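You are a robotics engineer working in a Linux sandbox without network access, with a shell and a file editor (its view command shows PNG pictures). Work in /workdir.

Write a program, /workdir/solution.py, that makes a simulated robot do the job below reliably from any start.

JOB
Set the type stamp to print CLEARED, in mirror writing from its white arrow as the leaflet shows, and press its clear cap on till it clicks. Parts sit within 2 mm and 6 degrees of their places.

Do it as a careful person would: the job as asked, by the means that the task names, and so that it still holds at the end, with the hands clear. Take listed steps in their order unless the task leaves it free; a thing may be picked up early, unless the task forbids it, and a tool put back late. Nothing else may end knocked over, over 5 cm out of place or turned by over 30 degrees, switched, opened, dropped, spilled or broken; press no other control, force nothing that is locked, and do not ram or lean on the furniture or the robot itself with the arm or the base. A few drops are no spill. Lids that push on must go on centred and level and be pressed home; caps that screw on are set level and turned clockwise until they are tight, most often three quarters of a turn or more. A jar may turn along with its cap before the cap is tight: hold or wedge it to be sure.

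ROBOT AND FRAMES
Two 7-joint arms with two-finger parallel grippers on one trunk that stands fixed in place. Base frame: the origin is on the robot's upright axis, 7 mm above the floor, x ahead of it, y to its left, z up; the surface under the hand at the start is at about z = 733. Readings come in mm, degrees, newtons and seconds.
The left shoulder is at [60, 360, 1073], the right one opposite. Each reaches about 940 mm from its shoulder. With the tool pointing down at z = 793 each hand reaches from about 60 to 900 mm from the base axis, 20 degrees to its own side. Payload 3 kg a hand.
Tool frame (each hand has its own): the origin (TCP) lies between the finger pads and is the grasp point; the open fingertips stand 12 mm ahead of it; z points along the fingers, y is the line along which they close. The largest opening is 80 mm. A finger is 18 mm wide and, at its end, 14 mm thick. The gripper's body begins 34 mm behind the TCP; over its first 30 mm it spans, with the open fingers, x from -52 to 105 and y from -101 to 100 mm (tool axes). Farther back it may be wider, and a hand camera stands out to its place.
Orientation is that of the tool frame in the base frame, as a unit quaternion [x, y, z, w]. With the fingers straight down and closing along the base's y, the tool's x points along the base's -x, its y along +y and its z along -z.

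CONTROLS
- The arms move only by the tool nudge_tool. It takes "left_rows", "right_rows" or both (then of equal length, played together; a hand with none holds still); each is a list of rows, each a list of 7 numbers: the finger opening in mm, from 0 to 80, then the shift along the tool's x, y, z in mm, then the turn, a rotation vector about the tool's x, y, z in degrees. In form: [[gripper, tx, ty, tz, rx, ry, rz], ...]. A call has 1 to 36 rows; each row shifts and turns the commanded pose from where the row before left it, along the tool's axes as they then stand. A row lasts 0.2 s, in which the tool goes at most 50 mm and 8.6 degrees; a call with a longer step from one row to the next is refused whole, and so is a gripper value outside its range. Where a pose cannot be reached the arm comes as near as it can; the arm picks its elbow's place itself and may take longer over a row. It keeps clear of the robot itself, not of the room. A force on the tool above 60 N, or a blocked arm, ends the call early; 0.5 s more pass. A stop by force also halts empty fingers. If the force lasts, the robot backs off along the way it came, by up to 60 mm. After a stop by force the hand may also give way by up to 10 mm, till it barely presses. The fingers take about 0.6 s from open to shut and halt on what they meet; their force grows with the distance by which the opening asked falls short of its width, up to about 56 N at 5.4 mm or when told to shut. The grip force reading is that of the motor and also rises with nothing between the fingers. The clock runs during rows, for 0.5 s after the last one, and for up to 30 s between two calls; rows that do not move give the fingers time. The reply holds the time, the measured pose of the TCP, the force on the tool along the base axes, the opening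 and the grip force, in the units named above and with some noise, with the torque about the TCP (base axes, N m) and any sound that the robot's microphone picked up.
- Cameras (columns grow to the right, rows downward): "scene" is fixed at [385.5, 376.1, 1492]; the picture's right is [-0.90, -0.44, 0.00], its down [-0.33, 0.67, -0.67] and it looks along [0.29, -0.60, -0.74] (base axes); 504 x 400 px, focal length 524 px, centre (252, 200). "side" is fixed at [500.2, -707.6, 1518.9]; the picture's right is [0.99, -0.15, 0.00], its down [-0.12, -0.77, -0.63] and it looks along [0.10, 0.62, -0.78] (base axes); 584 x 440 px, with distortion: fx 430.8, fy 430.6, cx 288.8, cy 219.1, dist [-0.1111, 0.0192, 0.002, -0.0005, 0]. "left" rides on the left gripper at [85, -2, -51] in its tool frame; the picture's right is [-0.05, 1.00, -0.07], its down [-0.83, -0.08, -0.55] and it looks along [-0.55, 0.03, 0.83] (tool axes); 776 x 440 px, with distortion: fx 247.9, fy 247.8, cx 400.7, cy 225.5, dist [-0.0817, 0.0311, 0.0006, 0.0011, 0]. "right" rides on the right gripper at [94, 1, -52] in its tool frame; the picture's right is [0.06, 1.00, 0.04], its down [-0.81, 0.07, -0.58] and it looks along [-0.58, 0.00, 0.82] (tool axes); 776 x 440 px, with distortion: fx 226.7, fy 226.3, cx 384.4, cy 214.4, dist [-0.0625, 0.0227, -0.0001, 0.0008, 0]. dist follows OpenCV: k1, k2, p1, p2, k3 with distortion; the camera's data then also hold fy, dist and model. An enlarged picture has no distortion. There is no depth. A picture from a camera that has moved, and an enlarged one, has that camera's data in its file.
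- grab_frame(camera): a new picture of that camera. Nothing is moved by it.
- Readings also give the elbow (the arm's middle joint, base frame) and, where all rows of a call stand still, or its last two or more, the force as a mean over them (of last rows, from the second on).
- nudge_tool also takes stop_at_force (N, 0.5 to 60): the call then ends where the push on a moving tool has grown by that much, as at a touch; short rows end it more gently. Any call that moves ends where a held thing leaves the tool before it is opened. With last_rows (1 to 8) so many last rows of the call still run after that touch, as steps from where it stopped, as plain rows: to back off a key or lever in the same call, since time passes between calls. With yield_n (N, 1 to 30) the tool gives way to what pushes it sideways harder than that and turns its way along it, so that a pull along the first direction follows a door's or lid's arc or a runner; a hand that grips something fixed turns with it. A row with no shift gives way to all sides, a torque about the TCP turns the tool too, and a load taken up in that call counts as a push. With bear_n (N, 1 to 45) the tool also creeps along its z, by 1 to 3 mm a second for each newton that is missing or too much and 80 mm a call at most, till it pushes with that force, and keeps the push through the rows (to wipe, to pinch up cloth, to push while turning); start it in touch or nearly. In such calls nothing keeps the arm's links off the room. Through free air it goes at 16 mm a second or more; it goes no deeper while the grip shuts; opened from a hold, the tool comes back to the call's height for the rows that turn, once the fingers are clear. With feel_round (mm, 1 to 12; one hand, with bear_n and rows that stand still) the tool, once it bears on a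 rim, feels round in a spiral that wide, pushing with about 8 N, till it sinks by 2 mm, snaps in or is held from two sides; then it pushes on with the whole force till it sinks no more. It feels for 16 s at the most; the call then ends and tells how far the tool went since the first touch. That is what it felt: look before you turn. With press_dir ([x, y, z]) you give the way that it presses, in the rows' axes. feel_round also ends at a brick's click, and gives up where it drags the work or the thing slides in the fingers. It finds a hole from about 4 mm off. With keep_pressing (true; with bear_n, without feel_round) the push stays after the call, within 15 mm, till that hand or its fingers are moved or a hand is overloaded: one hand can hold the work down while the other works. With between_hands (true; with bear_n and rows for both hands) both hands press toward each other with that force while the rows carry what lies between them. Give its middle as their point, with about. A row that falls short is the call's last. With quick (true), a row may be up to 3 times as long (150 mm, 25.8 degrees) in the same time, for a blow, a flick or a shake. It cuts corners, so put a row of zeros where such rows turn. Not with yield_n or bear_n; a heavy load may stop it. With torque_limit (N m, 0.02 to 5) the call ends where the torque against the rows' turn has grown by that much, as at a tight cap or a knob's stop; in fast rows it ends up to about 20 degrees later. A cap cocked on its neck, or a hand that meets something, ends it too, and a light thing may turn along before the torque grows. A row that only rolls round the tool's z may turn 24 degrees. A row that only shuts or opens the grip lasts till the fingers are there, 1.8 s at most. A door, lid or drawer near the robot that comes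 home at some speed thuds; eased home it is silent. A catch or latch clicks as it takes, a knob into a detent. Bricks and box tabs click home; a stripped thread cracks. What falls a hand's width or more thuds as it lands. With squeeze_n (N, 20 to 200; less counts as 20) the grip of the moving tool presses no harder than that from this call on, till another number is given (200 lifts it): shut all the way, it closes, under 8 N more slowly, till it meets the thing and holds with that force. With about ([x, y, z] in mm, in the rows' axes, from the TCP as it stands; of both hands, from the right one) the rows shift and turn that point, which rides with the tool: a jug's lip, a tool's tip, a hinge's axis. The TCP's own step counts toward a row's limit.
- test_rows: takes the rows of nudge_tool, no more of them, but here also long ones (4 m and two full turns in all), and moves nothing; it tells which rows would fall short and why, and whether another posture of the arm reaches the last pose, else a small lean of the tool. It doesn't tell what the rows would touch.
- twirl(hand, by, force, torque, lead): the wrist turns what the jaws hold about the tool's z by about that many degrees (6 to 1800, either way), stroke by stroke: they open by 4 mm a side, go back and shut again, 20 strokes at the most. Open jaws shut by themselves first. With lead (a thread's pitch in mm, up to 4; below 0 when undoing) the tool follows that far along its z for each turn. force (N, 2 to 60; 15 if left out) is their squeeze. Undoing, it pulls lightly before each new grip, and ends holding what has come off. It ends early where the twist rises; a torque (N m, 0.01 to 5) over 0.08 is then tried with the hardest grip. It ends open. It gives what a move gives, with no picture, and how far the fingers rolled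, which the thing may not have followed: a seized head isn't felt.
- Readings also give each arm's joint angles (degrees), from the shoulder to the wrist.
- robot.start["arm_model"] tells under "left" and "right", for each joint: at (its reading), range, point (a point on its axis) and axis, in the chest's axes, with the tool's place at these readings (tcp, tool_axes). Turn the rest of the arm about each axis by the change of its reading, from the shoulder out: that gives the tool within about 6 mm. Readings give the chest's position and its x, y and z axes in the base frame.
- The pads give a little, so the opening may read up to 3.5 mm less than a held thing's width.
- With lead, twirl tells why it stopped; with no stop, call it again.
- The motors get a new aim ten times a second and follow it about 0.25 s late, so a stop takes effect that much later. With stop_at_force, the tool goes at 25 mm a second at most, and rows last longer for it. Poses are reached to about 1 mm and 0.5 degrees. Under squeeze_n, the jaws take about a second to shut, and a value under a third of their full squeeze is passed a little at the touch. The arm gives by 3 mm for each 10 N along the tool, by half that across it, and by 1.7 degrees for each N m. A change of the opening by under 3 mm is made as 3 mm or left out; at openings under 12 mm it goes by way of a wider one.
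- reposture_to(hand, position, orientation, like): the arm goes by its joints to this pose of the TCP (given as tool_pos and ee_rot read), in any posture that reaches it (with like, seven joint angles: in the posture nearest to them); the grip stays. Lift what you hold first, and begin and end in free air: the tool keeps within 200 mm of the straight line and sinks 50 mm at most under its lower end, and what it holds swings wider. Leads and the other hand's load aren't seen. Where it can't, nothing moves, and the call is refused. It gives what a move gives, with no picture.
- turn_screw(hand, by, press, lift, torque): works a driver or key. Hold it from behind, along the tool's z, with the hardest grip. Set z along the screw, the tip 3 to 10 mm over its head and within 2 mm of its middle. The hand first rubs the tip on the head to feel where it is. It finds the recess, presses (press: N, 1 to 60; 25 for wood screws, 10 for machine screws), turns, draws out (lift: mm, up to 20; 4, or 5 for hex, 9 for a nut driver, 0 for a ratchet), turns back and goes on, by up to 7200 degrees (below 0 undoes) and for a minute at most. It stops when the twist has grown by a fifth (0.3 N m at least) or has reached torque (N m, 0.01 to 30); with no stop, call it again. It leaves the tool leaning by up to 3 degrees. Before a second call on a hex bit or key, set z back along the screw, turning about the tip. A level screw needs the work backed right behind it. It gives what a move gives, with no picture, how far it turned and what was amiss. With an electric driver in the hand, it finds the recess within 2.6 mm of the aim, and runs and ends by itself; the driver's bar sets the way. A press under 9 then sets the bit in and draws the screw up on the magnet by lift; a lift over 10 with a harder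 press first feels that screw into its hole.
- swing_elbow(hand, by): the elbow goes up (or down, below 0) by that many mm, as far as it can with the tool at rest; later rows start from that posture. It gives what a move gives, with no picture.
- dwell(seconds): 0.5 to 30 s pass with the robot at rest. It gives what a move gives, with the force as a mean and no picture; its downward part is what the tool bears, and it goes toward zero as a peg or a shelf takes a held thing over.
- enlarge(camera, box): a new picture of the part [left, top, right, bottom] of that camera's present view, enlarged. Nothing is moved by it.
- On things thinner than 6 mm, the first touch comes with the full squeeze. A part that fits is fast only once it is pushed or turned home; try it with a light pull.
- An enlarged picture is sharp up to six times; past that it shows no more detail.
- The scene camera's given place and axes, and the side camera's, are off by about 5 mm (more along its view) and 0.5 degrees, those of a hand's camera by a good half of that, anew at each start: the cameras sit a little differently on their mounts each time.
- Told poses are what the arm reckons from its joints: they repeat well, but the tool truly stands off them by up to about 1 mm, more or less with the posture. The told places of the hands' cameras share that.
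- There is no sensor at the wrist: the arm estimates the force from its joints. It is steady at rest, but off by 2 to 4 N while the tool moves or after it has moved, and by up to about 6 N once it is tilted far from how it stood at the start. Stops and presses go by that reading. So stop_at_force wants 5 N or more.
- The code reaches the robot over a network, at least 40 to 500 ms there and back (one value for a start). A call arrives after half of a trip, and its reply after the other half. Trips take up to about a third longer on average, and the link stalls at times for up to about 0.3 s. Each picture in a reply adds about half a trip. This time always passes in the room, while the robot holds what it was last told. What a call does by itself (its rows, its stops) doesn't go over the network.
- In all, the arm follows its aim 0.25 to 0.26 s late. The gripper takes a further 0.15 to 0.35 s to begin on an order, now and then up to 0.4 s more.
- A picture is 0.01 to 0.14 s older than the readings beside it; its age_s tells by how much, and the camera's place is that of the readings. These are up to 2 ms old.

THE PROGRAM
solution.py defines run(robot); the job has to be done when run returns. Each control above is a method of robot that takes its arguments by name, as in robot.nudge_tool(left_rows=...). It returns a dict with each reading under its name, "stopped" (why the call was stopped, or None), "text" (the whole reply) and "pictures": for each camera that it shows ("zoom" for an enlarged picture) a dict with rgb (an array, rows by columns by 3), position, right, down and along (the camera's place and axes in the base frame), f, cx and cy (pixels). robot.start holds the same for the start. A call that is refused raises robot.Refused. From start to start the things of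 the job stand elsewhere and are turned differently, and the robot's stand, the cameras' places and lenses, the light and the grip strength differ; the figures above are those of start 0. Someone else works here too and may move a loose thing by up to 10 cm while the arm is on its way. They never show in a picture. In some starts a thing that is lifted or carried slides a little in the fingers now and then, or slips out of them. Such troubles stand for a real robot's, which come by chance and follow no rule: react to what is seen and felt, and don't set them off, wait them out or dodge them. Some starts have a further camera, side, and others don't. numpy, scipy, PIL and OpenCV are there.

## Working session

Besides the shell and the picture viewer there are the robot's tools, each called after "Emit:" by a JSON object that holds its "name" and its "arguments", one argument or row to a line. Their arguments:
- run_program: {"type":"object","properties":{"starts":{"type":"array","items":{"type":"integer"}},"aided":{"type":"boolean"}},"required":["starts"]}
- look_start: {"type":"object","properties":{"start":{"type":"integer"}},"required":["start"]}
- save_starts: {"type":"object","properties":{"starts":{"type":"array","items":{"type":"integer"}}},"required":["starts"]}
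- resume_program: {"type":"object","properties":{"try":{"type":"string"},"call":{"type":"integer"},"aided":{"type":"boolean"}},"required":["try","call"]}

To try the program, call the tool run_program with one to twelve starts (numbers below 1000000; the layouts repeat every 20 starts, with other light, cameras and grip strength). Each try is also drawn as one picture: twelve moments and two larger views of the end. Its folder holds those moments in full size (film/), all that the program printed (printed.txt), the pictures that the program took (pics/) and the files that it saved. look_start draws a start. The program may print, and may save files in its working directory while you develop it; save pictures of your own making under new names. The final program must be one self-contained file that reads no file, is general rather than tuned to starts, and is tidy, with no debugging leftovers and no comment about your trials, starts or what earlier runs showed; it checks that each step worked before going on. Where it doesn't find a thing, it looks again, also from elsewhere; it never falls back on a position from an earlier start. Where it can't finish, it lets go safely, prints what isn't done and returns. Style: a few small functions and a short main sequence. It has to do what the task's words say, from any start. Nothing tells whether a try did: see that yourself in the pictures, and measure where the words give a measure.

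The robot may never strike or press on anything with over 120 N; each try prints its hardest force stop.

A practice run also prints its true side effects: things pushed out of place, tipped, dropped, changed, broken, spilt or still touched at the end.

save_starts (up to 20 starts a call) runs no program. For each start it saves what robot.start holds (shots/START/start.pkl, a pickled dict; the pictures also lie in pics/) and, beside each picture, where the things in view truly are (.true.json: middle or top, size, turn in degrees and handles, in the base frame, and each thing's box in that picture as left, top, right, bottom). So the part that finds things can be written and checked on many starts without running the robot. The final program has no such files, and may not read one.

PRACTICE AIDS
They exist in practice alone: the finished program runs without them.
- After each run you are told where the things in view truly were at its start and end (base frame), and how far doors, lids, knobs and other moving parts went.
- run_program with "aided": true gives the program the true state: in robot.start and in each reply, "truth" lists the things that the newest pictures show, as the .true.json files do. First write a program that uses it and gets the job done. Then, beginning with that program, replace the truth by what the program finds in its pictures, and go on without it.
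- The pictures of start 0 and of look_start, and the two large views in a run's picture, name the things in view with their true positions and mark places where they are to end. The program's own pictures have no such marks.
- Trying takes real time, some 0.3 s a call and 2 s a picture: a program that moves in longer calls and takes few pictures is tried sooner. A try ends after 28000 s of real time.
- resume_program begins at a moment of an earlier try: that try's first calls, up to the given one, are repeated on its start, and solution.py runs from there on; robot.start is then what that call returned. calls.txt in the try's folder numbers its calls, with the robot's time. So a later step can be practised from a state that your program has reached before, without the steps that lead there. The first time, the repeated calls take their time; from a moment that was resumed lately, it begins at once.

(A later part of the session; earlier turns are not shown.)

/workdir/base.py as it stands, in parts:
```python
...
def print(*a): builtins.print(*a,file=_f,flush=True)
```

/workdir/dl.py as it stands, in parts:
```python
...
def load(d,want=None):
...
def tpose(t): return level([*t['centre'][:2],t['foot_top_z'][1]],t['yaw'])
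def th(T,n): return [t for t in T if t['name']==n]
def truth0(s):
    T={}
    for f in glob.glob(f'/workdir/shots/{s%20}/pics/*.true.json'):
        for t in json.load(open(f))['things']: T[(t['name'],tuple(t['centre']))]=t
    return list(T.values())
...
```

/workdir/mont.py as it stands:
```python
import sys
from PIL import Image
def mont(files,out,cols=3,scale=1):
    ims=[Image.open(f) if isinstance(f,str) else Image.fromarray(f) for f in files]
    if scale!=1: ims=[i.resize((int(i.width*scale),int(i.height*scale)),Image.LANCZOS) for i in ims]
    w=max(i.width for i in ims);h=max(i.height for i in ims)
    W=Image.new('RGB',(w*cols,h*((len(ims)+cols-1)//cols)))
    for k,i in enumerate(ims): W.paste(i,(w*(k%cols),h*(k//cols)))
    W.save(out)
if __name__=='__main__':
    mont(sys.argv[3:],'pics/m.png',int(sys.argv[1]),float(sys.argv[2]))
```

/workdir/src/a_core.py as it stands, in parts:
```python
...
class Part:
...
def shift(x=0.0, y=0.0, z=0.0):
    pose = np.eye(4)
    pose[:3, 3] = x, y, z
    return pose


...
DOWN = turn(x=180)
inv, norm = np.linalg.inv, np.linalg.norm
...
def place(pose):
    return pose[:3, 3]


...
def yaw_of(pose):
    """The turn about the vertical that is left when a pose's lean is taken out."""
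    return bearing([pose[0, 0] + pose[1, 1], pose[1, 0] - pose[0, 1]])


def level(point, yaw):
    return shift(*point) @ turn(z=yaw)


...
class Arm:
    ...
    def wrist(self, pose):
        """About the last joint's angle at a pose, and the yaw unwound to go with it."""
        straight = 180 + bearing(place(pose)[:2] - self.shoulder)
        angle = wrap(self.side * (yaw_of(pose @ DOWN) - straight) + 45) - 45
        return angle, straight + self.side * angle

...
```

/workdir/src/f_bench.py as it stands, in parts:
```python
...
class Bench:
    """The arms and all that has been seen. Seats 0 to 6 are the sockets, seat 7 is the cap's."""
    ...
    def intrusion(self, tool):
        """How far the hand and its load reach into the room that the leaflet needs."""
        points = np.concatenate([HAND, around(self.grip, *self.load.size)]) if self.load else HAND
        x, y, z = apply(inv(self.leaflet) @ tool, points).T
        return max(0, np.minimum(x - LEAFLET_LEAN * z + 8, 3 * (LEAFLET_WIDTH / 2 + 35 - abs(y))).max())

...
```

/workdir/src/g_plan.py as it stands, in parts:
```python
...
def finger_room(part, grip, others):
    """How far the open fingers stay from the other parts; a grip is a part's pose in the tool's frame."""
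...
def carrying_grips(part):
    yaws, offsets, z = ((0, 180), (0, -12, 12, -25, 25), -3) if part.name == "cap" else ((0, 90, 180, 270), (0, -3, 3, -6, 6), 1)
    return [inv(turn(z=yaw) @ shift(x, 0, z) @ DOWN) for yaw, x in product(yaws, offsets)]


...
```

```bash
cd /workdir && cat src/h_moves.py src/dev.py
```

```text
# ---------------------------------------------------------------- handling parts

TOUCH, SQUEEZE = 7.0, 40.0


def match_part(bench, part, pose, views, slack, hiding=()):
    """Fits a part to pictures; the slack is along and about the tool's axes."""
    frame = bench.arm.tool.copy()
    frame[:3, 3] = place(pose)
    own, sights = inv(frame) @ pose, []
    for view in views:
        sights += (cap_sights(view, pose, bench.scale, hiding) if part.name == "cap"
                   else block_sights(view, part.name, pose, bench.scale, hiding))
    frame, share = align(frame, [(view, image, apply(own, edges)) for view, image, edges in sights], slack, (3, 1.5, 0.7))
    return frame @ own, share


def measure(bench, part, views):
    """Measures a part that stands on the table or in a tray."""
    matches = []
    for floor in (0, TRAY_FLOOR):
        pose = part.pose.copy()
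        pose[:3, 3] = views[0].hit(views[0].project(place(pose)), bench.table + floor + part.size[2])
        slack = [3, 3, 1, 0.3, 2, 3] if part.name == "cap" else [3, 3, 0, 0, 0, 5]
        matches.append(match_part(bench, part, pose, views, slack))
    pose, share = max(matches, key=lambda match: match[1])
    log('   measure', '%.2f %.2f' % (matches[0][1], matches[1][1]), place(inv(part.pose) @ pose), rotvec(inv(part.pose) @ pose), 'true', verr(part.name, pose))  #DEV
    if share < 0.6:
        raise Setback("it is no longer where it was seen")
    part.pose = pose


def pick(bench, arm, part, grip):
    """Looks at a part from close by, and grips it."""
    bench.use(arm)
    arm.jaws = grip_width(part, grip) + (14 if part.name == "cap" else 2 * GAP)
    bench.travel(arm, shift(z=70) @ part.pose @ inv(grip))
    views = [arm.look(around(part.pose, *part.size + (60, 60, 0)))]
    if part.name != "cap":
        seen = read_letters(views, part.pose[2, 3], bench.scale)
        part.pose = next((block.pose for block in seen if block.name == part.name and distance(block.pose, part.pose) < 8
                          and abs(yaw_of(inv(block.pose) @ part.pose)) < 20), None)
        if part.pose is None:
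            raise Setback("it is no longer where it was seen")
    measure(bench, part, views)
    arm.go(shift(z=20) @ part.pose @ inv(grip), stride=15)
    measure(bench, part, views + [arm.look(around(part.pose, *part.size + (25, 25, 0)))])
    if arm.go(arm.allowing_for_lag(part.pose @ inv(grip)), stride=2.5, stop_at_force=TOUCH):
        raise Setback("the fingers met something")
    arm.set_jaws(0, squeeze_n=SQUEEZE)
    if abs(arm.opening + 1 - grip_width(part, grip)) > 2.5:
        arm.set_jaws(max(arm.opening, grip_width(part, grip)) + 2 * GAP)
        raise Setback("the fingers did not get it")
    bench.load, bench.grip = part, grip.copy()
    bench.grip[[0, 2], 3] = (inv(arm.tool) @ part.pose)[[0, 2], 3]
    bench.loose.remove(part)
    check_grip(bench, resting=True)


def check_grip(bench, resting=False):
    """Measures how the load sits in the fingers.

    One picture hardly tells a slide along the tool from one across it: in the air the slide
    is taken to be downward, while for a part that rests on something the height is known.
    """
    arm, part = bench.arm, bench.load
    pose = arm.tool @ bench.grip
    view = arm.look(around(pose, *part.size + (16, 16, 6)))
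    if part.name == "cap":
        slack, slides = [3, 0.5, 0.2 if resting else 2, 0.2, 3, 1], [shift(), shift(5), shift(-5), shift(z=5), turn(y=6), turn(y=-6)]
    elif resting:
        slack, slides = [3, 0.3, 0, 0.1, 0.1, 0.3], [shift(), shift(4), shift(-4)]
    else:
        slack, slides = [0, 0.3, 3, 0.1, 2, 0.3], [shift(), shift(z=3), shift(z=6), shift(z=-3)]
    for slide in slides:
        found, share = match_part(bench, part, arm.tool @ slide @ bench.grip, [view], slack, bench.obstacles()[:5])
        log('   grip', int(resting), '%.2f' % share, place(inv(arm.tool) @ found) - place(bench.grip), rotvec(inv(arm.tool) @ found @ inv(bench.grip)), 'true', verr(part.name, found))  #DEV
        if share > 0.6:
            bench.grip = inv(arm.tool) @ found
            return
    raise Setback("it does not sit well in the fingers")


def let_go(bench):
    arm, bench.load = bench.arm, None
    arm.set_jaws(arm.opening + 7)
    arm.go(shift(z=60) @ arm.aim, stride=12)


def put_down(bench, rest):
    arm, part = bench.arm, bench.load
    bench.travel(arm, shift(z=60) @ rest @ inv(bench.grip))
    with suppress(Setback):
        check_grip(bench)
    if not arm.go(shift(z=8) @ rest @ inv(bench.grip), stride=4, stop_at_force=TOUCH):
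        arm.go(shift(z=-6) @ rest @ inv(bench.grip), stride=1.5, stop_at_force=TOUCH)
    let_go(bench)
    part.pose = rest
    bench.loose.append(part)


def lower_into(bench, seat):
    """Lowers the load into its seat; where it meets the rim, looks how far off it is and tries again."""
    arm, depth = bench.arm, DEPTH * bench.scale

    def above(height, along=0.0):
        return bench.holder @ shift(along, 0, height) @ seat @ inv(bench.grip)

    bench.travel(arm, above(45))
    if not track_holder(bench):
        find_holder(bench)
        return False
    check_grip(bench)
    for along in (0, 0, 0, 0.8, -0.8, 1.6, -1.6):
        arm.go(above(max(depth + 5, (inv(above(0)) @ arm.aim)[2, 3] * -1), along))
        if not arm.go(above(depth + 2, along), stride=3, stop_at_force=TOUCH):
            if not track_holder(bench):
                return False
            check_grip(bench)
            arm.go(*[arm.allowing_for_lag(above(height, along)) for height in (depth + 1.5, -4)],
                   stride=1.2, stop_at_force=TOUCH)
        height = (inv(bench.holder @ seat) @ arm.tool @ bench.grip)[2, 3]
        log('  lowered', along, place(inv(bench.holder @ seat) @ arm.tool @ bench.grip), rotvec(inv(bench.holder @ seat) @ arm.tool @ bench.grip), arm.reading[arm.name + '_ft_force'], (arm.reading['stopped'] or '')[:60])  #DEV
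        if height < 0.45 * depth:
            return True
        if height < depth + 5:
            bench.grip = shift(z=height - depth) @ bench.grip
        track_holder(bench)
        check_grip(bench, resting=True)
        arm.go(shift(z=4) @ arm.aim)
    raise Setback("it does not go into its seat")


def seated_height(bench, part, seat):
    """How far above its seat a part is seen to stand, or None if it is not there."""
    pose = bench.holder @ seat
    view = bench.arm.look(around(pose, *part.size + (25, 25, 0)))
    hiding = [(bench.holder @ shift(z=(BLOCK[2] - DEPTH - WOOD_TOP) * bench.scale), HOLDER)]
    found, share = max((match_part(bench, part, shift(z=z) @ pose, [view], [0.1, 0.5, 3, 0, 0, 1], hiding)
                        for z in (0, 4, 8)), key=lambda match: match[1])
    log('  seated', part.name, '%.2f' % share, place(inv(pose) @ found), 'true', verr(part.name, pose))  #DEV
    return found[2, 3] - pose[2, 3] if share > 0.6 else None


def bring(bench, name):
    """Takes a part to the next seat, by way of the table if need be, and sees that it stands there."""
    if not any(part.name == name for part in bench.loose):
        search(bench, name)
    parts = [part for part in bench.loose if part.name == name]
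    part = min(parts, key=lambda part: min([way[0] for way in ways_to_seat(bench, part, bench.loose)] + [99]))
    bench.haunts = [part.pose]
    if not ways_to_seat(bench, part, bench.loose):
        arm, grip, rest = way_round(bench, part)
        log(' relay', name, arm.name, place(rest), yaw_of(rest)); EVENTS.append('relay ' + name)  #DEV
        pick(bench, arm, part, grip)
        put_down(bench, rest)
    _, arm, grip, seat = ways_to_seat(bench, part, bench.loose)[0]
    log(' direct', name, arm.name, grip[0, 0], 'call', len(PROXY.calls))  #DEV
    pick(bench, arm, part, grip)
    for _ in range(3):
        if bench.allows(arm, bench.holder @ seat @ inv(grip)) and lower_into(bench, seat):
            let_go(bench)
            return part, seat
    raise Setback("the holder has moved")


def set_letter(bench, letter):
    part, seat = bring(bench, letter)
    if not track_holder(bench):
        find_holder(bench)
    height = seated_height(bench, part, seat)
    if height is None or height > 1.5:
        raise Setback("it is not in its socket")
    bench.filled += 1


def put_cap_on(bench):
    bench.haunts = []
    part, seat = bring(bench, "cap")
    track_holder(bench)
    seated_height(bench, part, seat)
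    arm = bench.arm
    arm.set_jaws(0)
    top = bench.holder @ seat @ inv(bench.grip)
    top = level(place(bench.holder @ seat), yaw_of(top @ DOWN)) @ DOWN
    arm.go(shift(z=26) @ top, stride=10)
    arm.go(shift(z=8) @ top, stride=1.2, stop_at_force=TOUCH)
    log('touch', place(inv(top) @ arm.tool), arm.reading['text'])  #DEV
    for force in (10, 20, 32, 45):
        arm.play([arm.aim] * 10, bear_n=force)
        log('press', force, place(inv(top) @ arm.tool), arm.reading['text'])  #DEV
    arm.go(shift(z=70) @ top, stride=12)
    arm.set_jaws(50)
    track_holder(bench)
    seated_height(bench, part, seat)


def recover(bench):
    """Frees the hand after a setback and forgets what may have moved."""
    bench.haunts.append(bench.arm.tool)
    bench.loose = []
    bench.arm.play([bench.arm.aim] * 5)
    if bench.load and bench.arm.opening > 8:
        yaw = yaw_of(turn(z=180) @ DOWN @ bench.grip)
        put_down(bench, level(place(free_spots(bench)[0]) + UP * bench.load.size[2], yaw))
    bench.load = None


def achieve(bench, task, step, *arguments):
    for _ in range(4):
        try:
            return step(bench, *arguments)
        except Setback as setback:
            trouble = f"{task}: {setback}"
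            log('SETBACK', trouble, 'call', len(PROXY.calls)); EVENTS.append(f'{trouble} @{len(PROXY.calls)}')  #DEV
        recover(bench)
    raise Setback(trouble)


def run(robot):
    bench = Bench(robot)
    try:
        for arm in bench.arms:
            achieve(bench, "finding the kit", take_bearings, arm)
        for letter in WORD:
            achieve(bench, f"setting {letter}", set_letter, letter)
        achieve(bench, "putting the cap on", put_cap_on)
    except Setback as setback:
        print(f"Not done: {setback}.")
    bench.arm.park()
```

```bash
cd /workdir && cat dev.py dl.py t8.py calls.py; ls; ls runs
```

```text
import pickle as _pk, builtins as _b, traceback as _tb, sys as _sys, time as _time
np.set_printoptions(precision=2,suppress=True,linewidth=200)
_f=open('out.txt','w')
def log(*a): _b.print(*a,file=_f,flush=True)
class Proxy:
    def __init__(s,r): s.r=r;s.start=r.start;s.Refused=r.Refused;s.calls=[];s.tag='';s.truth=r.start.get('truth')
    def __getattr__(s,n):
        def f(**k):
            r=getattr(s.r,n)(**k)
            st='>'.join(x.name for x in _tb.extract_stack()[:-1] if x.filename==f.__code__.co_filename)
            s.calls.append((n,k,r,s.tag or st))
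            if 'truth' in r: s.truth=r['truth']
            if r.get('stopped') and 'changed by as much' not in r['stopped']: log('  STOP',len(s.calls),st,r['stopped'])
            ex={a:b for a,b in r.items() if a not in s.start and not any(w in a for w in('allow','stopped','mean','times'))}
            if ex and n!='enlarge': log('  EXTRA',len(s.calls),ex)
            return r
        return f
    def dump(s):
        for n,k,r,t in s.calls:
            r['pictures']={c:{a:b for a,b in p.items() if a!='rgb'} for c,p in r.get('pictures',{}).items()}
        _pk.dump((s.start,s.calls),open('log.pkl','wb'))
EVENTS=[]
def _tp(t): return level([*t['centre'][:2],t['foot_top_z'][1]],t['yaw'])
def verr(name,pose):
    n='stamp cap' if name=='cap' else f'letter {name.lower()} block'
    T=[t for t in PROXY.truth or [] if t['name']==n]
    if not T: return ''
    t=min(T,key=lambda t:distance(_tp(t),pose));d=inv(pose)@_tp(t)
    return f"{place(d).round(1)} {yaw_of(d):.0f} t{t['tilt']}"
_run=run
def run(robot):
    global PROXY
    PROXY=Proxy(robot)
    try: _run(PROXY)
    except Exception:
        log(_tb.format_exc());raise
    finally:
        PROXY.dump();print('; '.join(EVENTS))
import pickle,glob,os,json,numpy as np
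from PIL import Image
from mont import mont
np.set_printoptions(precision=2,suppress=True,linewidth=200)
exec(''.join(open(f).read() for f in sorted(glob.glob('/workdir/src/*.py'))))
def toolof(r,n):
    p=shift(*r[n+'_tool_pos']);p[:3,:3]=Rotation.from_quat(r[n+'_ee_rot']).as_matrix();return p
def load(d,want=None):
    start,calls=pickle.load(open(f'/workdir/runs/{d}/log.pkl','rb'))
    files=sorted(glob.glob(f'/workdir/runs/{d}/pics/*zoom.png'),key=lambda f:int(os.path.basename(f).split('_')[0]));out=[];last=start;k=0
    for i,(n,a,r,tag) in enumerate(calls):
        if n=='enlarge':
            if k<len(files) and (want is None or want(tag,i+1)):
                p=dict(r['pictures']['zoom']);p['rgb']=np.array(Image.open(files[k]).convert('RGB'))
                v=View(p,toolof(last,a['camera']),np.zeros(6));v.tag=tag;v.arm=a['camera'];v.truth=r.get('truth');v.opening=last[v.arm+'_opening'];v.n=i+1;v.file=files[k];out.append(v)
            k+=1
        elif 'left_tool_pos' in r: last=r
    return out
def tpose(t): return level([*t['centre'][:2],t['foot_top_z'][1]],t['yaw'])
def th(T,n): return [t for t in T if t['name']==n]
def truth0(s):
    T={}
    for f in glob.glob(f'/workdir/shots/{s%20}/pics/*.true.json'):
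        for t in json.load(open(f))['things']: T[(t['name'],tuple(t['centre']))]=t
    return list(T.values())
def draw(v,segs=(),col=(0,255,0),im=None,text=None):
    im=np.ascontiguousarray(v.rgb.astype(np.uint8)) if im is None else im
    if len(segs):
        for a,b in np.clip(v.project(np.array(segs)),-3000,3000):
            cv2.line(im,tuple((a*16).astype(int)),tuple((b*16).astype(int)),col,1,cv2.LINE_AA,4)
    if text: cv2.putText(im,text,(5,25),0,.8,(0,0,255),2)
    return im
exec(open('/workdir/dl.py').read())
import types,time
def free_spots(b): return [b.beside_holder(-a,l) for a in (170,220) for l in (0,70,-70,140,-140)]
for s in range(20):
    T=truth0(s);b=Bench(types.SimpleNamespace(start=pickle.load(open(f'shots/{s}/start.pkl','rb'))))
    h=th(T,'stamp holder')[0];b.holder=tpose(h);b.scale=h['size'][0]/152;t=th(T,'type stamp leaflet')
    b.leaflet=level([*t[0]['centre'][:2],b.table],t[0]['yaw']+90)@shift(-96) if t else level([*h['centre'][:2],b.table],20)@shift(130)
    b.loose=[Part(t['name'][7].upper(),tpose(t),BLOCK*b.scale) for t in T if t['name'].startswith('letter')]+[Part('cap',tpose(th(T,'stamp cap')[0]),CAP*b.scale)]
    out=[];t0=time.time()
    for n in [*WORD,'cap']:
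        p=min([p for p in b.loose if p.name==n],key=lambda p:min([w[0] for w in ways_to_seat(b,p,b.loose)]+[99]));o=n+':'
        if not ways_to_seat(b,p,b.loose):
            try: a,g,p.pose=way_round(b,p);o+=a.name[0]+'>';b.arm=a
            except Setback: out.append(o+'FAIL');b.filled+=1;continue
        _,a,g,_=ways_to_seat(b,p,b.loose)[0];b.arm=a;out.append(o+a.name[0]+('B' if g[0,0]>0 else ''));b.loose.remove(p);b.filled+=1
    print(s,' '.join(out),'%.1fs'%(time.time()-t0))
import pickle,sys,numpy as np
start,calls=pickle.load(open(f'/workdir/runs/{sys.argv[1]}/log.pkl','rb'))
for i in range(int(sys.argv[2]),min(int(sys.argv[3]),len(calls))+1):
    n,k,r,t=calls[i-1]
    if n!='nudge_tool': print(i,n,t[8:]);continue
    h='left' if 'left_rows' in k else 'right';rows=np.array(k[h+'_rows'])
    print(i,t[8:],h[0],len(rows),round(rows[0,0],1),rows[:,1:].sum(0).round(1).tolist(),{a:b for a,b in k.items() if 'rows' not in a},r['t'],r[h+'_tool_pos'],'F',r[h+'_ft_force'],'op',r[h+'_opening'],(r['stopped'] or '')[11:75],[ (x['centre'],x['yaw'],x['tilt']) for x in r.get('truth',[]) if len(sys.argv)>4 and sys.argv[4] in x['name']])
__pycache__
a1.py
a2.py
a3.py
a4.py
a5.py
a6.py
base.py
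build.sh
cal.pkl
calls.py
dev.py
dl.py
e1.py
e2.py
e3.py
e4.py
e5.py
e6.py
e7.py
mont.py
over.pkl
pics
runs
shots
solution.py
src
start0
t1.py
t2.py
t3.py
t4.py
t5.py
t6.py
t7.py
t8.py
tab.py
vis0.py
002_start2
003_start1
004_start1
004_start13
006_start1
007_start1
008_start0
008_start1
008_start10
008_start11
008_start2
008_start3
008_start4
008_start5
008_start6
008_start7
008_start8
008_start9
009_start0
009_start1
010_start0
```

```bash
cd /workdir && python3 t8.py; cat tab.py; for s in 9 16 17 19; do python3 tab.py $s; done
```

```text
0 C:r L:r E:rB A:r R:r E:l D:l cap:r 0.0s
1 C:l L:r>r E:r A:r R:r E:lB D:l cap:r 0.0s
2 C:r>r L:l>rB E:l>r A:l R:l E:l D:l cap:r 0.1s
3 C:l>l L:l E:l A:l R:lB E:l>r D:l>rB cap:r 0.0s
4 C:l L:l E:l A:l>l R:lB E:l>l D:l cap:r>lB 0.0s
5 C:r>r L:l E:l A:r R:r E:l>r D:r cap:rB 0.1s
6 C:r L:l>r E:r A:r R:r E:r D:r cap:r 0.0s
7 C:l L:l E:r A:l R:l E:lB D:l>l cap:r 0.0s
8 C:l L:l E:l A:l R:l E:l D:l>l cap:r 0.0s
9 C:l L:lB E:l A:r R:r>r E:l>r D:FAIL cap:r>r 1.1s
10 C:l L:l E:l A:l R:l E:lB D:lB cap:r 0.0s
11 C:l>l L:l E:l A:l>l R:l E:l D:l cap:r 0.0s
12 C:l L:l E:l A:l R:l>l E:l D:l cap:r 0.0s
13 C:l>l L:l>l E:l A:l R:l E:l D:l>r cap:r 0.0s
14 C:l L:l E:l A:r>r R:r E:r D:rB cap:r 0.0s
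15 C:l L:l E:l A:l R:l>l E:l D:l cap:r 0.0s
16 C:FAIL L:l E:l A:lB R:l E:l>l D:l cap:r 0.0s
17 C:FAIL L:l>l E:FAIL A:r R:l E:FAIL D:l>r cap:r 0.0s
18 C:l L:l E:l A:l R:l E:lB D:l cap:r 0.0s
19 C:r L:r E:l A:l>l R:FAIL E:l>l D:FAIL cap:r 0.0s
import json,pickle,glob
import sys
for s in map(int,sys.argv[1:]):
    T={}
    st=pickle.load(open(f'shots/{s}/start.pkl','rb'))
    print('==',s,list(st['pictures']),st['left_tool_pos'],st['right_tool_pos'],st['left_ee_rot'],st['right_ee_rot'])
    for f in glob.glob(f'shots/{s}/pics/*.true.json'):
        for t in json.load(open(f))['things']:
            T[(t['name'],tuple(t['centre']))]=t
    L=[]
    for k,t in sorted(T.items()):
        if 'letter ' in t['name']: L.append(f"{t['name'][7]}{[int(x) for x in t['centre'][:2]]}{int(t['yaw'])}/{t['tilt']}"); sz=t['size'],t['foot_top_z']
        else: print('  ',t['name'],t['centre'],t['size'],t['yaw'],t['tilt'],t['foot_top_z'])
    print('  ',sz,' '.join(L))
== 9 ['scene', 'right', 'left', 'side'] [633.1, 278.5, 1009.7] [565.0, -146.8, 1020.8] [0.0, 1.0, 0.0, 0.0] [0.0, 1.0, 0.0, 0.0]
   cap tray [809.0, -237.0, 737.0] [164.0, 90.0, 10.0] -63.0 0 [732.0, 742.0]
   stamp cap [809.0, -237.0, 750.0] [128.0, 29.0, 29.0] -46.0 0 [736.0, 765.0]
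   stamp holder [717.0, -36.0, 747.0] [154.0, 44.0, 29.0] -170.0 0 [732.0, 761.0]
   type stamp leaflet [927.0, 61.0, 865.0] [420.0, 193.0, 265.0] -80.0 0 [732.0, 997.0]
   type tray [644.0, 198.0, 737.0] [159.0, 159.0, 10.0] -76.0 0 [732.0, 742.0]
   ([14.0, 18.0, 24.0], [736.0, 760.0]) a[601, 128]-174/0 b[688, 209]-79/0 c[635, 206]-81/0 d[637, 149]125/0 e[574, 220]-172/0 e[672, 239]169/0 l[688, 166]135/0 p[633, 242]-73/0 r[606, 167]55/0
== 16 ['scene', 'right', 'left', 'side'] [595.8, 350.0, 1030.1] [554.9, -221.4, 1002.7] [0.0, 1.0, 0.0, 0.0] [-0.001, 1.0, 0.0, 0.001]
   cap tray [659.0, -306.0, 739.0] [160.0, 88.0, 11.0] -104.0 0 [734.0, 745.0]
   stamp cap [659.0, -306.0, 753.0] [136.0, 31.0, 30.0] 84.0 0 [738.0, 768.0]
   stamp holder [659.0, -49.0, 749.0] [162.0, 47.0, 31.0] -145.0 0 [734.0, 765.0]
   type stamp leaflet [884.0, -104.0, 866.0] [420.0, 193.0, 265.0] -104.0 0 [734.0, 999.0]
   type tray [733.0, 165.0, 739.0] [159.0, 159.0, 10.0] -106.0 0 [734.0, 744.0]
   ([15.0, 19.0, 26.0], [738.0, 763.0]) a[736, 156]116/0 b[776, 153]-109/0 c[769, 120]-26/0 d[671, 182]-46/0 e[680, 120]-23/0 e[798, 189]-147/0 l[705, 236]-48/0 p[745, 209]-103/0 r[735, 113]-158/0
== 17 ['scene', 'right', 'left', 'side'] [512.7, 243.8, 1062.3] [577.3, -186.8, 1089.9] [0.0, 1.0, 0.0, 0.001] [0.0, 1.0, 0.0, 0.0]
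   cap tray [672.0, -220.0, 754.0] [160.0, 92.0, 11.0] -82.0 0 [748.0, 759.0]
   stamp cap [652.0, -221.0, 767.0] [127.0, 29.0, 28.0] 95.0 0 [752.0, 781.0]
   stamp holder [601.0, -17.0, 763.0] [152.0, 44.0, 29.0] 36.0 0 [748.0, 777.0]
   type tray [608.0, 218.0, 754.0] [183.0, 183.0, 11.0] -80.0 0 [748.0, 760.0]
   ([14.0, 18.0, 24.0], [753.0, 777.0]) a[574, 182]124/0 b[659, 227]-83/0 c[655, 259]-161/0 d[611, 197]102/0 e[598, 237]-88/0 e[650, 197]-88/0 l[566, 237]-93/0 p[599, 269]-77/0 r[540, 208]-91/0
== 19 ['scene', 'right', 'left', 'side'] [501.3, 221.4, 1079.7] [603.3, -285.6, 1050.0] [0.0, 1.0, 0.0, 0.0] [0.0, 1.0, 0.0, 0.0]
   cap tray [682.0, -284.0, 735.0] [163.0, 90.0, 10.0] -93.0 0 [730.0, 740.0]
   stamp cap [666.0, -290.0, 748.0] [127.0, 29.0, 28.0] 93.0 0 [734.0, 762.0]
   stamp holder [677.0, -40.0, 745.0] [152.0, 44.0, 29.0] -62.0 0 [730.0, 759.0]
   type tray [677.0, 158.0, 735.0] [180.0, 180.0, 10.0] -80.0 0 [730.0, 740.0]
   ([14.0, 18.0, 24.0], [734.0, 758.0]) a[683, 124]167/0 b[727, 167]-83/0 c[629, 160]-10/0 d[732, 213]-140/0 e[608, 220]-6/0 e[688, 176]-104/0 l[630, 104]18/0 p[668, 208]-77/0 r[745, 141]111/0
```

```bash
cd /workdir && python3 -c "
import pickle,numpy as np
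st=pickle.load(open('shots/0/start.pkl','rb'))
m=st['arm_model']['right']
for k,v in m.items(): print(k,v)
"; cat a6.py | head -50
```

```text
at [3.92, -18.29, 4.63, 144.55, 1.85, 53.81, 7.31]
range [[-164.0, 164.0], [-99.0, 99.0], [-164.0, 164.0], [6.0, 174.0], [-164.0, 164.0], [-33.0, 179.0], [-209.0, 119.0]]
point [[60.0, -360.0, 0.0], [60.0, -360.0, 0.0], [-39.0, -366.8, 300.0], [38.5, -354.8, 325.8], [393.6, -307.0, 165.0], [393.6, -307.0, 165.0], [480.7, -295.9, 57.8]]
axis [[0.0, 0.0, 1.0], [-0.0684, 0.9977, 0.0], [-0.3131, -0.0215, 0.9495], [-0.1447, 0.9892, -0.0253], [0.7995, 0.1018, -0.592], [-0.1258, 0.9921, 0.0007], [-0.002, 0.0004, -1.0]]
slides [False, False, False, False, False, False, False]
tcp [480.5, -295.8, -42.2]
tool_axes [[-1.0, 0.0015, 0.002], [0.0015, 1.0, 0.0004], [-0.002, 0.0004, -1.0]]
import json,glob,numpy as np,cv2
from base import Rz
def things(s):
    T={}
    for f in glob.glob(f'shots/{s}/pics/*.true.json'):
        for t in json.load(open(f))['things']: T[(t['name'],tuple(t['centre']))]=t
    return list(T.values())
def rectpts(x0,x1,y0,y1):
    X,Y=np.meshgrid(np.linspace(x0,x1,19),np.linspace(y0,y1,15));return np.stack([X.ravel(),Y.ravel(),0*X.ravel()],1)
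def sd(P,b,h):
    q=abs((P-b['centre'])@Rz(b['yaw']))[:,:2]-h
    return (np.linalg.norm(np.maximum(q,0),axis=1)+np.minimum(q.max(1),0)).min()
HAND=np.array([[32,102],[32,-102],[-32,102],[-32,-102],[-52,30],[-52,-30],[110,20],[110,-20],[70,20],[70,-20],[32,60],[32,-60]])
def ok(side,p,yaw,leaf,hz):
    d=np.array(p[:2])-[60,360*side];az=np.degrees(np.arctan2(d[1],d[0]))
    if np.linalg.norm(d)>780: return 'r'
    rel=(side*(yaw-180-az)+225)%360-225
    if not -200<rel<110: return 'w'
    if leaf:
        P=(np.c_[HAND,HAND[:,0]*0]@Rz(yaw).T+p-leaf['centre'])@Rz(leaf['yaw'])
        if ((abs(P[:,0])<220)&(P[:,1]>-96+.5*(hz+34)-10)).any(): return 'l'
    return '.'
if __name__=='__main__':
  for s in range(20):
    T=things(s);h=[t for t in T if t['name']=='stamp holder'][0];sc=h['size'][0]/152
    leaf=([t for t in T if 'leaflet' in t['name']]+[None])[0]
    B=[t for t in T if t['name'].startswith('letter')];out=[]
    for i,l in enumerate('cleared'):
        b=[t for t in B if t['name'][7]==l][0];B.remove(b)
        cl=[]
        for rot,w in ((0,18),(90,14)):
            o=w*sc/2+2.5
            P=np.r_[rectpts(-9,9,o,o+14),rectpts(-9,9,-o-14,-o)]@Rz(b['yaw']+rot).T+b['centre']
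            cl.append(min(sd(P,t,np.array([7,9])*sc) for t in B))
        S=np.array(h['centre'])+Rz(h['yaw'])@[(3-i)*17*sc,0,0]
        o=[ok(sd_,b['centre'],b['yaw']+f,leaf,28)+ok(sd_,S,h['yaw']+f,leaf,44) for sd_ in (1,-1) for f in (180,0)]
        tag='A' if '..' in o[::2] else 'B' if '..' in o else 'RELAY('+'|'.join(o)+')'
        out.append(f"{l}:{tag}"+(f"[{cl[0]:.0f},{cl[1]:.0f}]" if cl[0]<2 else ''))
    c=[t for t in T if t['name']=='stamp cap'][0]
    print(s,' '.join(out),'cap',[ok(-1,t['centre'],t['yaw']+f,leaf,25) for t in (c,h) for f in (0,180)])
```

```bash
cd /workdir && for s in $(seq 0 19); do python3 tab.py $s | grep -E "holder|leaflet|stamp cap|type tray" | awk -v s=$s '{printf "%s ", $0} END {print ""}' | sed -E 's/ +/ /g; s/\.0//g; s/\[[0-9]+, [0-9]+\]//g; s/stamp //g; s/type //g' | sed "s/^/$s/"; done
```

```text
0 cap [571, -408, 751] [121, 28, 27] -72 0  holder [625, -169, 747] [145, 42, 28] -52 0  leaflet [828, -319, 866] [420, 193, 265] -96 0  tray [636, 43, 739] [171, 171, 12] -105 0  
1 cap [616, -181, 758] [123, 28, 28] 87 0  holder [612, -21, 755] [147, 43, 28] 53 0  leaflet [868, -70, 873] [420, 193, 265] -99 0  tray [603, 192, 746] [181, 181, 11] -85 0  
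2 cap [752, -234, 759] [121, 28, 27] -99 0  holder [717, -43, 755] [145, 42, 28] 19 0  leaflet [940, 113, 873] [420, 193, 265] -85 0  tray [672, 189, 746] [161, 161, 10] -89 0  
3 cap [634, -317, 764] [123, 28, 28] 83 0  holder [690, -55, 760] [147, 43, 28] 157 0  leaflet [941, 30, 879] [420, 193, 265] -103 0  tray [745, 155, 752] [160, 160, 12] -114 0  
4 cap [772, -176, 760] [131, 30, 29] 100 0  holder [750, 66, 756] [157, 45, 30] 79 0  tray [651, 266, 747] [162, 162, 11] -59 0  
5 cap [700, -319, 751] [128, 29, 29] -130 0  holder [681, -110, 748] [154, 45, 29] 165 0  leaflet [931, -133, 866] [420, 193, 265] -91 0  tray [703, 104, 738] [161, 161, 10] -105 0  
6 cap [608, -332, 753] [134, 31, 30] 91 0  holder [628, -147, 749] [160, 46, 31] -15 0  leaflet [828, -184, 866] [420, 193, 265] -99 0  tray [599, 117, 740] [181, 181, 12] -99 0  
7 cap [747, -191, 757] [127, 29, 28] 115 0  holder [683, -17, 754] [151, 44, 29] 43 0  tray [636, 182, 745] [172, 172, 11] -77 0  
8 cap [663, -137, 756] [130, 30, 29] -89 0  holder [636, -2, 752] [155, 45, 30] -179 0  leaflet [892, 114, 870] [420, 193, 265] -85 0  tray [657, 212, 744] [158, 158, 12] -80 0  
9 cap [809, -237, 750] [128, 29, 29] -46 0  holder [717, -36, 747] [154, 44, 29] -170 0  leaflet [927, 61, 865] [420, 193, 265] -80 0  tray [644, 198, 737] [159, 159, 10] -76 0  
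10 cap [760, -162, 757] [119, 27, 27] -38 0  holder [676, -13, 754] [143, 41, 27] -48 0  leaflet [934, -33, 873] [420, 193, 265] -74 0  tray [670, 170, 746] [179, 179, 12] -94 0  
11 cap [564, -206, 752] [130, 30, 29] 55 0  holder [615, 21, 749] [156, 45, 30] 165 0  leaflet [876, -11, 867] [420, 193, 265] -93 0  tray [632, 196, 739] [170, 170, 11] -88 0  
12 cap [742, -140, 765] [122, 28, 27] -60 0  holder [660, 70, 761] [146, 42, 28] -57 0  leaflet [906, 155, 880] [420, 193, 265] -87 0  tray [637, 298, 753] [163, 163, 12] -105 0  
13 cap [555, -146, 758] [133, 30, 30] 105 0  holder [566, 54, 754] [159, 46, 30] 146 0  leaflet [807, -6, 871] [420, 193, 265] -93 0  tray [603, 234, 744] [164, 164, 12] -100 0  
14 cap [655, -331, 753] [128, 29, 29] -106 0  holder [615, -99, 749] [153, 44, 29] 156 0  leaflet [863, -36, 868] [420, 193, 265] -91 0  tray [623, 116, 741] [158, 158, 12] -95 0  
15 cap [615, -280, 751] [134, 31, 30] -56 0  holder [604, -51, 747] [160, 46, 31] -103 0  leaflet [851, -102, 865] [420, 193, 265] -88 0  tray [623, 142, 738] [168, 168, 11] -74 0  
16 cap [659, -306, 753] [136, 31, 30] 84 0  holder [659, -49, 749] [162, 47, 31] -145 0  leaflet [884, -104, 866] [420, 193, 265] -104 0  tray [733, 165, 739] [159, 159, 10] -106 0  
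17 cap [652, -221, 767] [127, 29, 28] 95 0  holder [601, -17, 763] [152, 44, 29] 36 0  tray [608, 218, 754] [183, 183, 11] -80 0  
18 cap [688, -183, 759] [137, 31, 31] -79 0  holder [646, 60, 755] [164, 48, 31] -128 0  leaflet [870, 162, 872] [420, 193, 265] -74 0  tray [615, 227, 745] [166, 166, 11] -77 0  
19 cap [666, -290, 748] [127, 29, 28] 93 0  holder [677, -40, 745] [152, 44, 29] -62 0  tray [677, 158, 735] [180, 180, 10] -80 0  
```

```bash
cd /workdir && cat > t9.py <<'E'
exec(open('/workdir/dl.py').read())
import types,time,sys
s=int(sys.argv[1]);n=sys.argv[2]
T=truth0(s);b=Bench(types.SimpleNamespace(start=pickle.load(open(f'shots/{s}/start.pkl','rb'))))
h=th(T,'stamp holder')[0];b.holder=tpose(h);b.scale=h['size'][0]/152;t=th(T,'type stamp leaflet')
b.leaflet=level([*t[0]['centre'][:2],b.table],t[0]['yaw']+90)@shift(-96) if t else level([*h['centre'][:2],b.table],20)@shift(130)
b.loose=[Part(t['name'][7].upper(),tpose(t),BLOCK*b.scale) for t in T if t['name'].startswith('letter')]+[Part('cap',tpose(th(T,'stamp cap')[0]),CAP*b.scale)]
p=[p for p in b.loose if p.name==n][0]
print(place(inv(b.leaflet)@p.pose))
for g in carrying_grips(p):
    tool=p.pose@inv(g)
    print('%5.0f %4.0f'%(yaw_of(tool@DOWN),g[0,3]),'room %.1f'%finger_room(p,g,b.loose),'intr %.1f'%b.intrusion(tool),[(int(norm(place(tool)[:2]-a.shoulder)),int(a.wrist(tool)[0])) for a in b.arms])
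E
python3 t9.py 16 C; python3 mont.py 2 1 shots/16/pics/*scene.png shots/16/pics/*left.png; ls shots/16/pics
```

```text
[-69.77 189.53  28.91]
  -26    0 room 0.0 intr 18.0 [(856, -119), (748, -187)]
  -26    3 room 0.0 intr 15.1 [(854, -119), (745, -187)]
  -26   -3 room 0.0 intr 21.0 [(857, -120), (751, -187)]
  -26    6 room 0.0 intr 12.2 [(853, -119), (742, -187)]
  -26   -6 room 0.1 intr 23.9 [(859, -120), (754, -187)]
   64   -0 room 4.0 intr 12.7 [(856, -209), (748, -97)]
   64    3 room 1.9 intr 12.1 [(853, -210), (748, -97)]
   64   -3 room 4.0 intr 13.3 [(858, -209), (748, -97)]
   64    6 room 0.0 intr 11.4 [(851, -210), (747, -96)]
   64   -6 room 4.0 intr 13.9 [(861, -209), (749, -97)]
  154   -0 room 0.0 intr 0.0 [(856, 60), (748, -7)]
  154    3 room 0.0 intr 0.0 [(857, 59), (751, -7)]
  154   -3 room 0.0 intr 0.0 [(854, 60), (745, -7)]
  154    6 room 0.1 intr 0.0 [(859, 59), (754, -7)]
  154   -6 room 0.0 intr 0.0 [(853, 60), (742, -7)]
 -116    0 room 4.0 intr 12.7 [(856, -29), (748, 82)]
 -116    3 room 4.0 intr 13.3 [(858, -29), (748, 82)]
 -116   -3 room 1.9 intr 12.1 [(853, -30), (748, 82)]
 -116    6 room 4.0 intr 13.9 [(861, -29), (749, 82)]
 -116   -6 room 0.0 intr 11.4 [(851, -30), (747, 83)]
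000_left.json
000_left.png
000_left.true.json
000_right.json
000_right.png
000_right.true.json
000_scene.json
000_scene.png
000_scene.true.json
000_side.json
000_side.png
000_side.true.json
```

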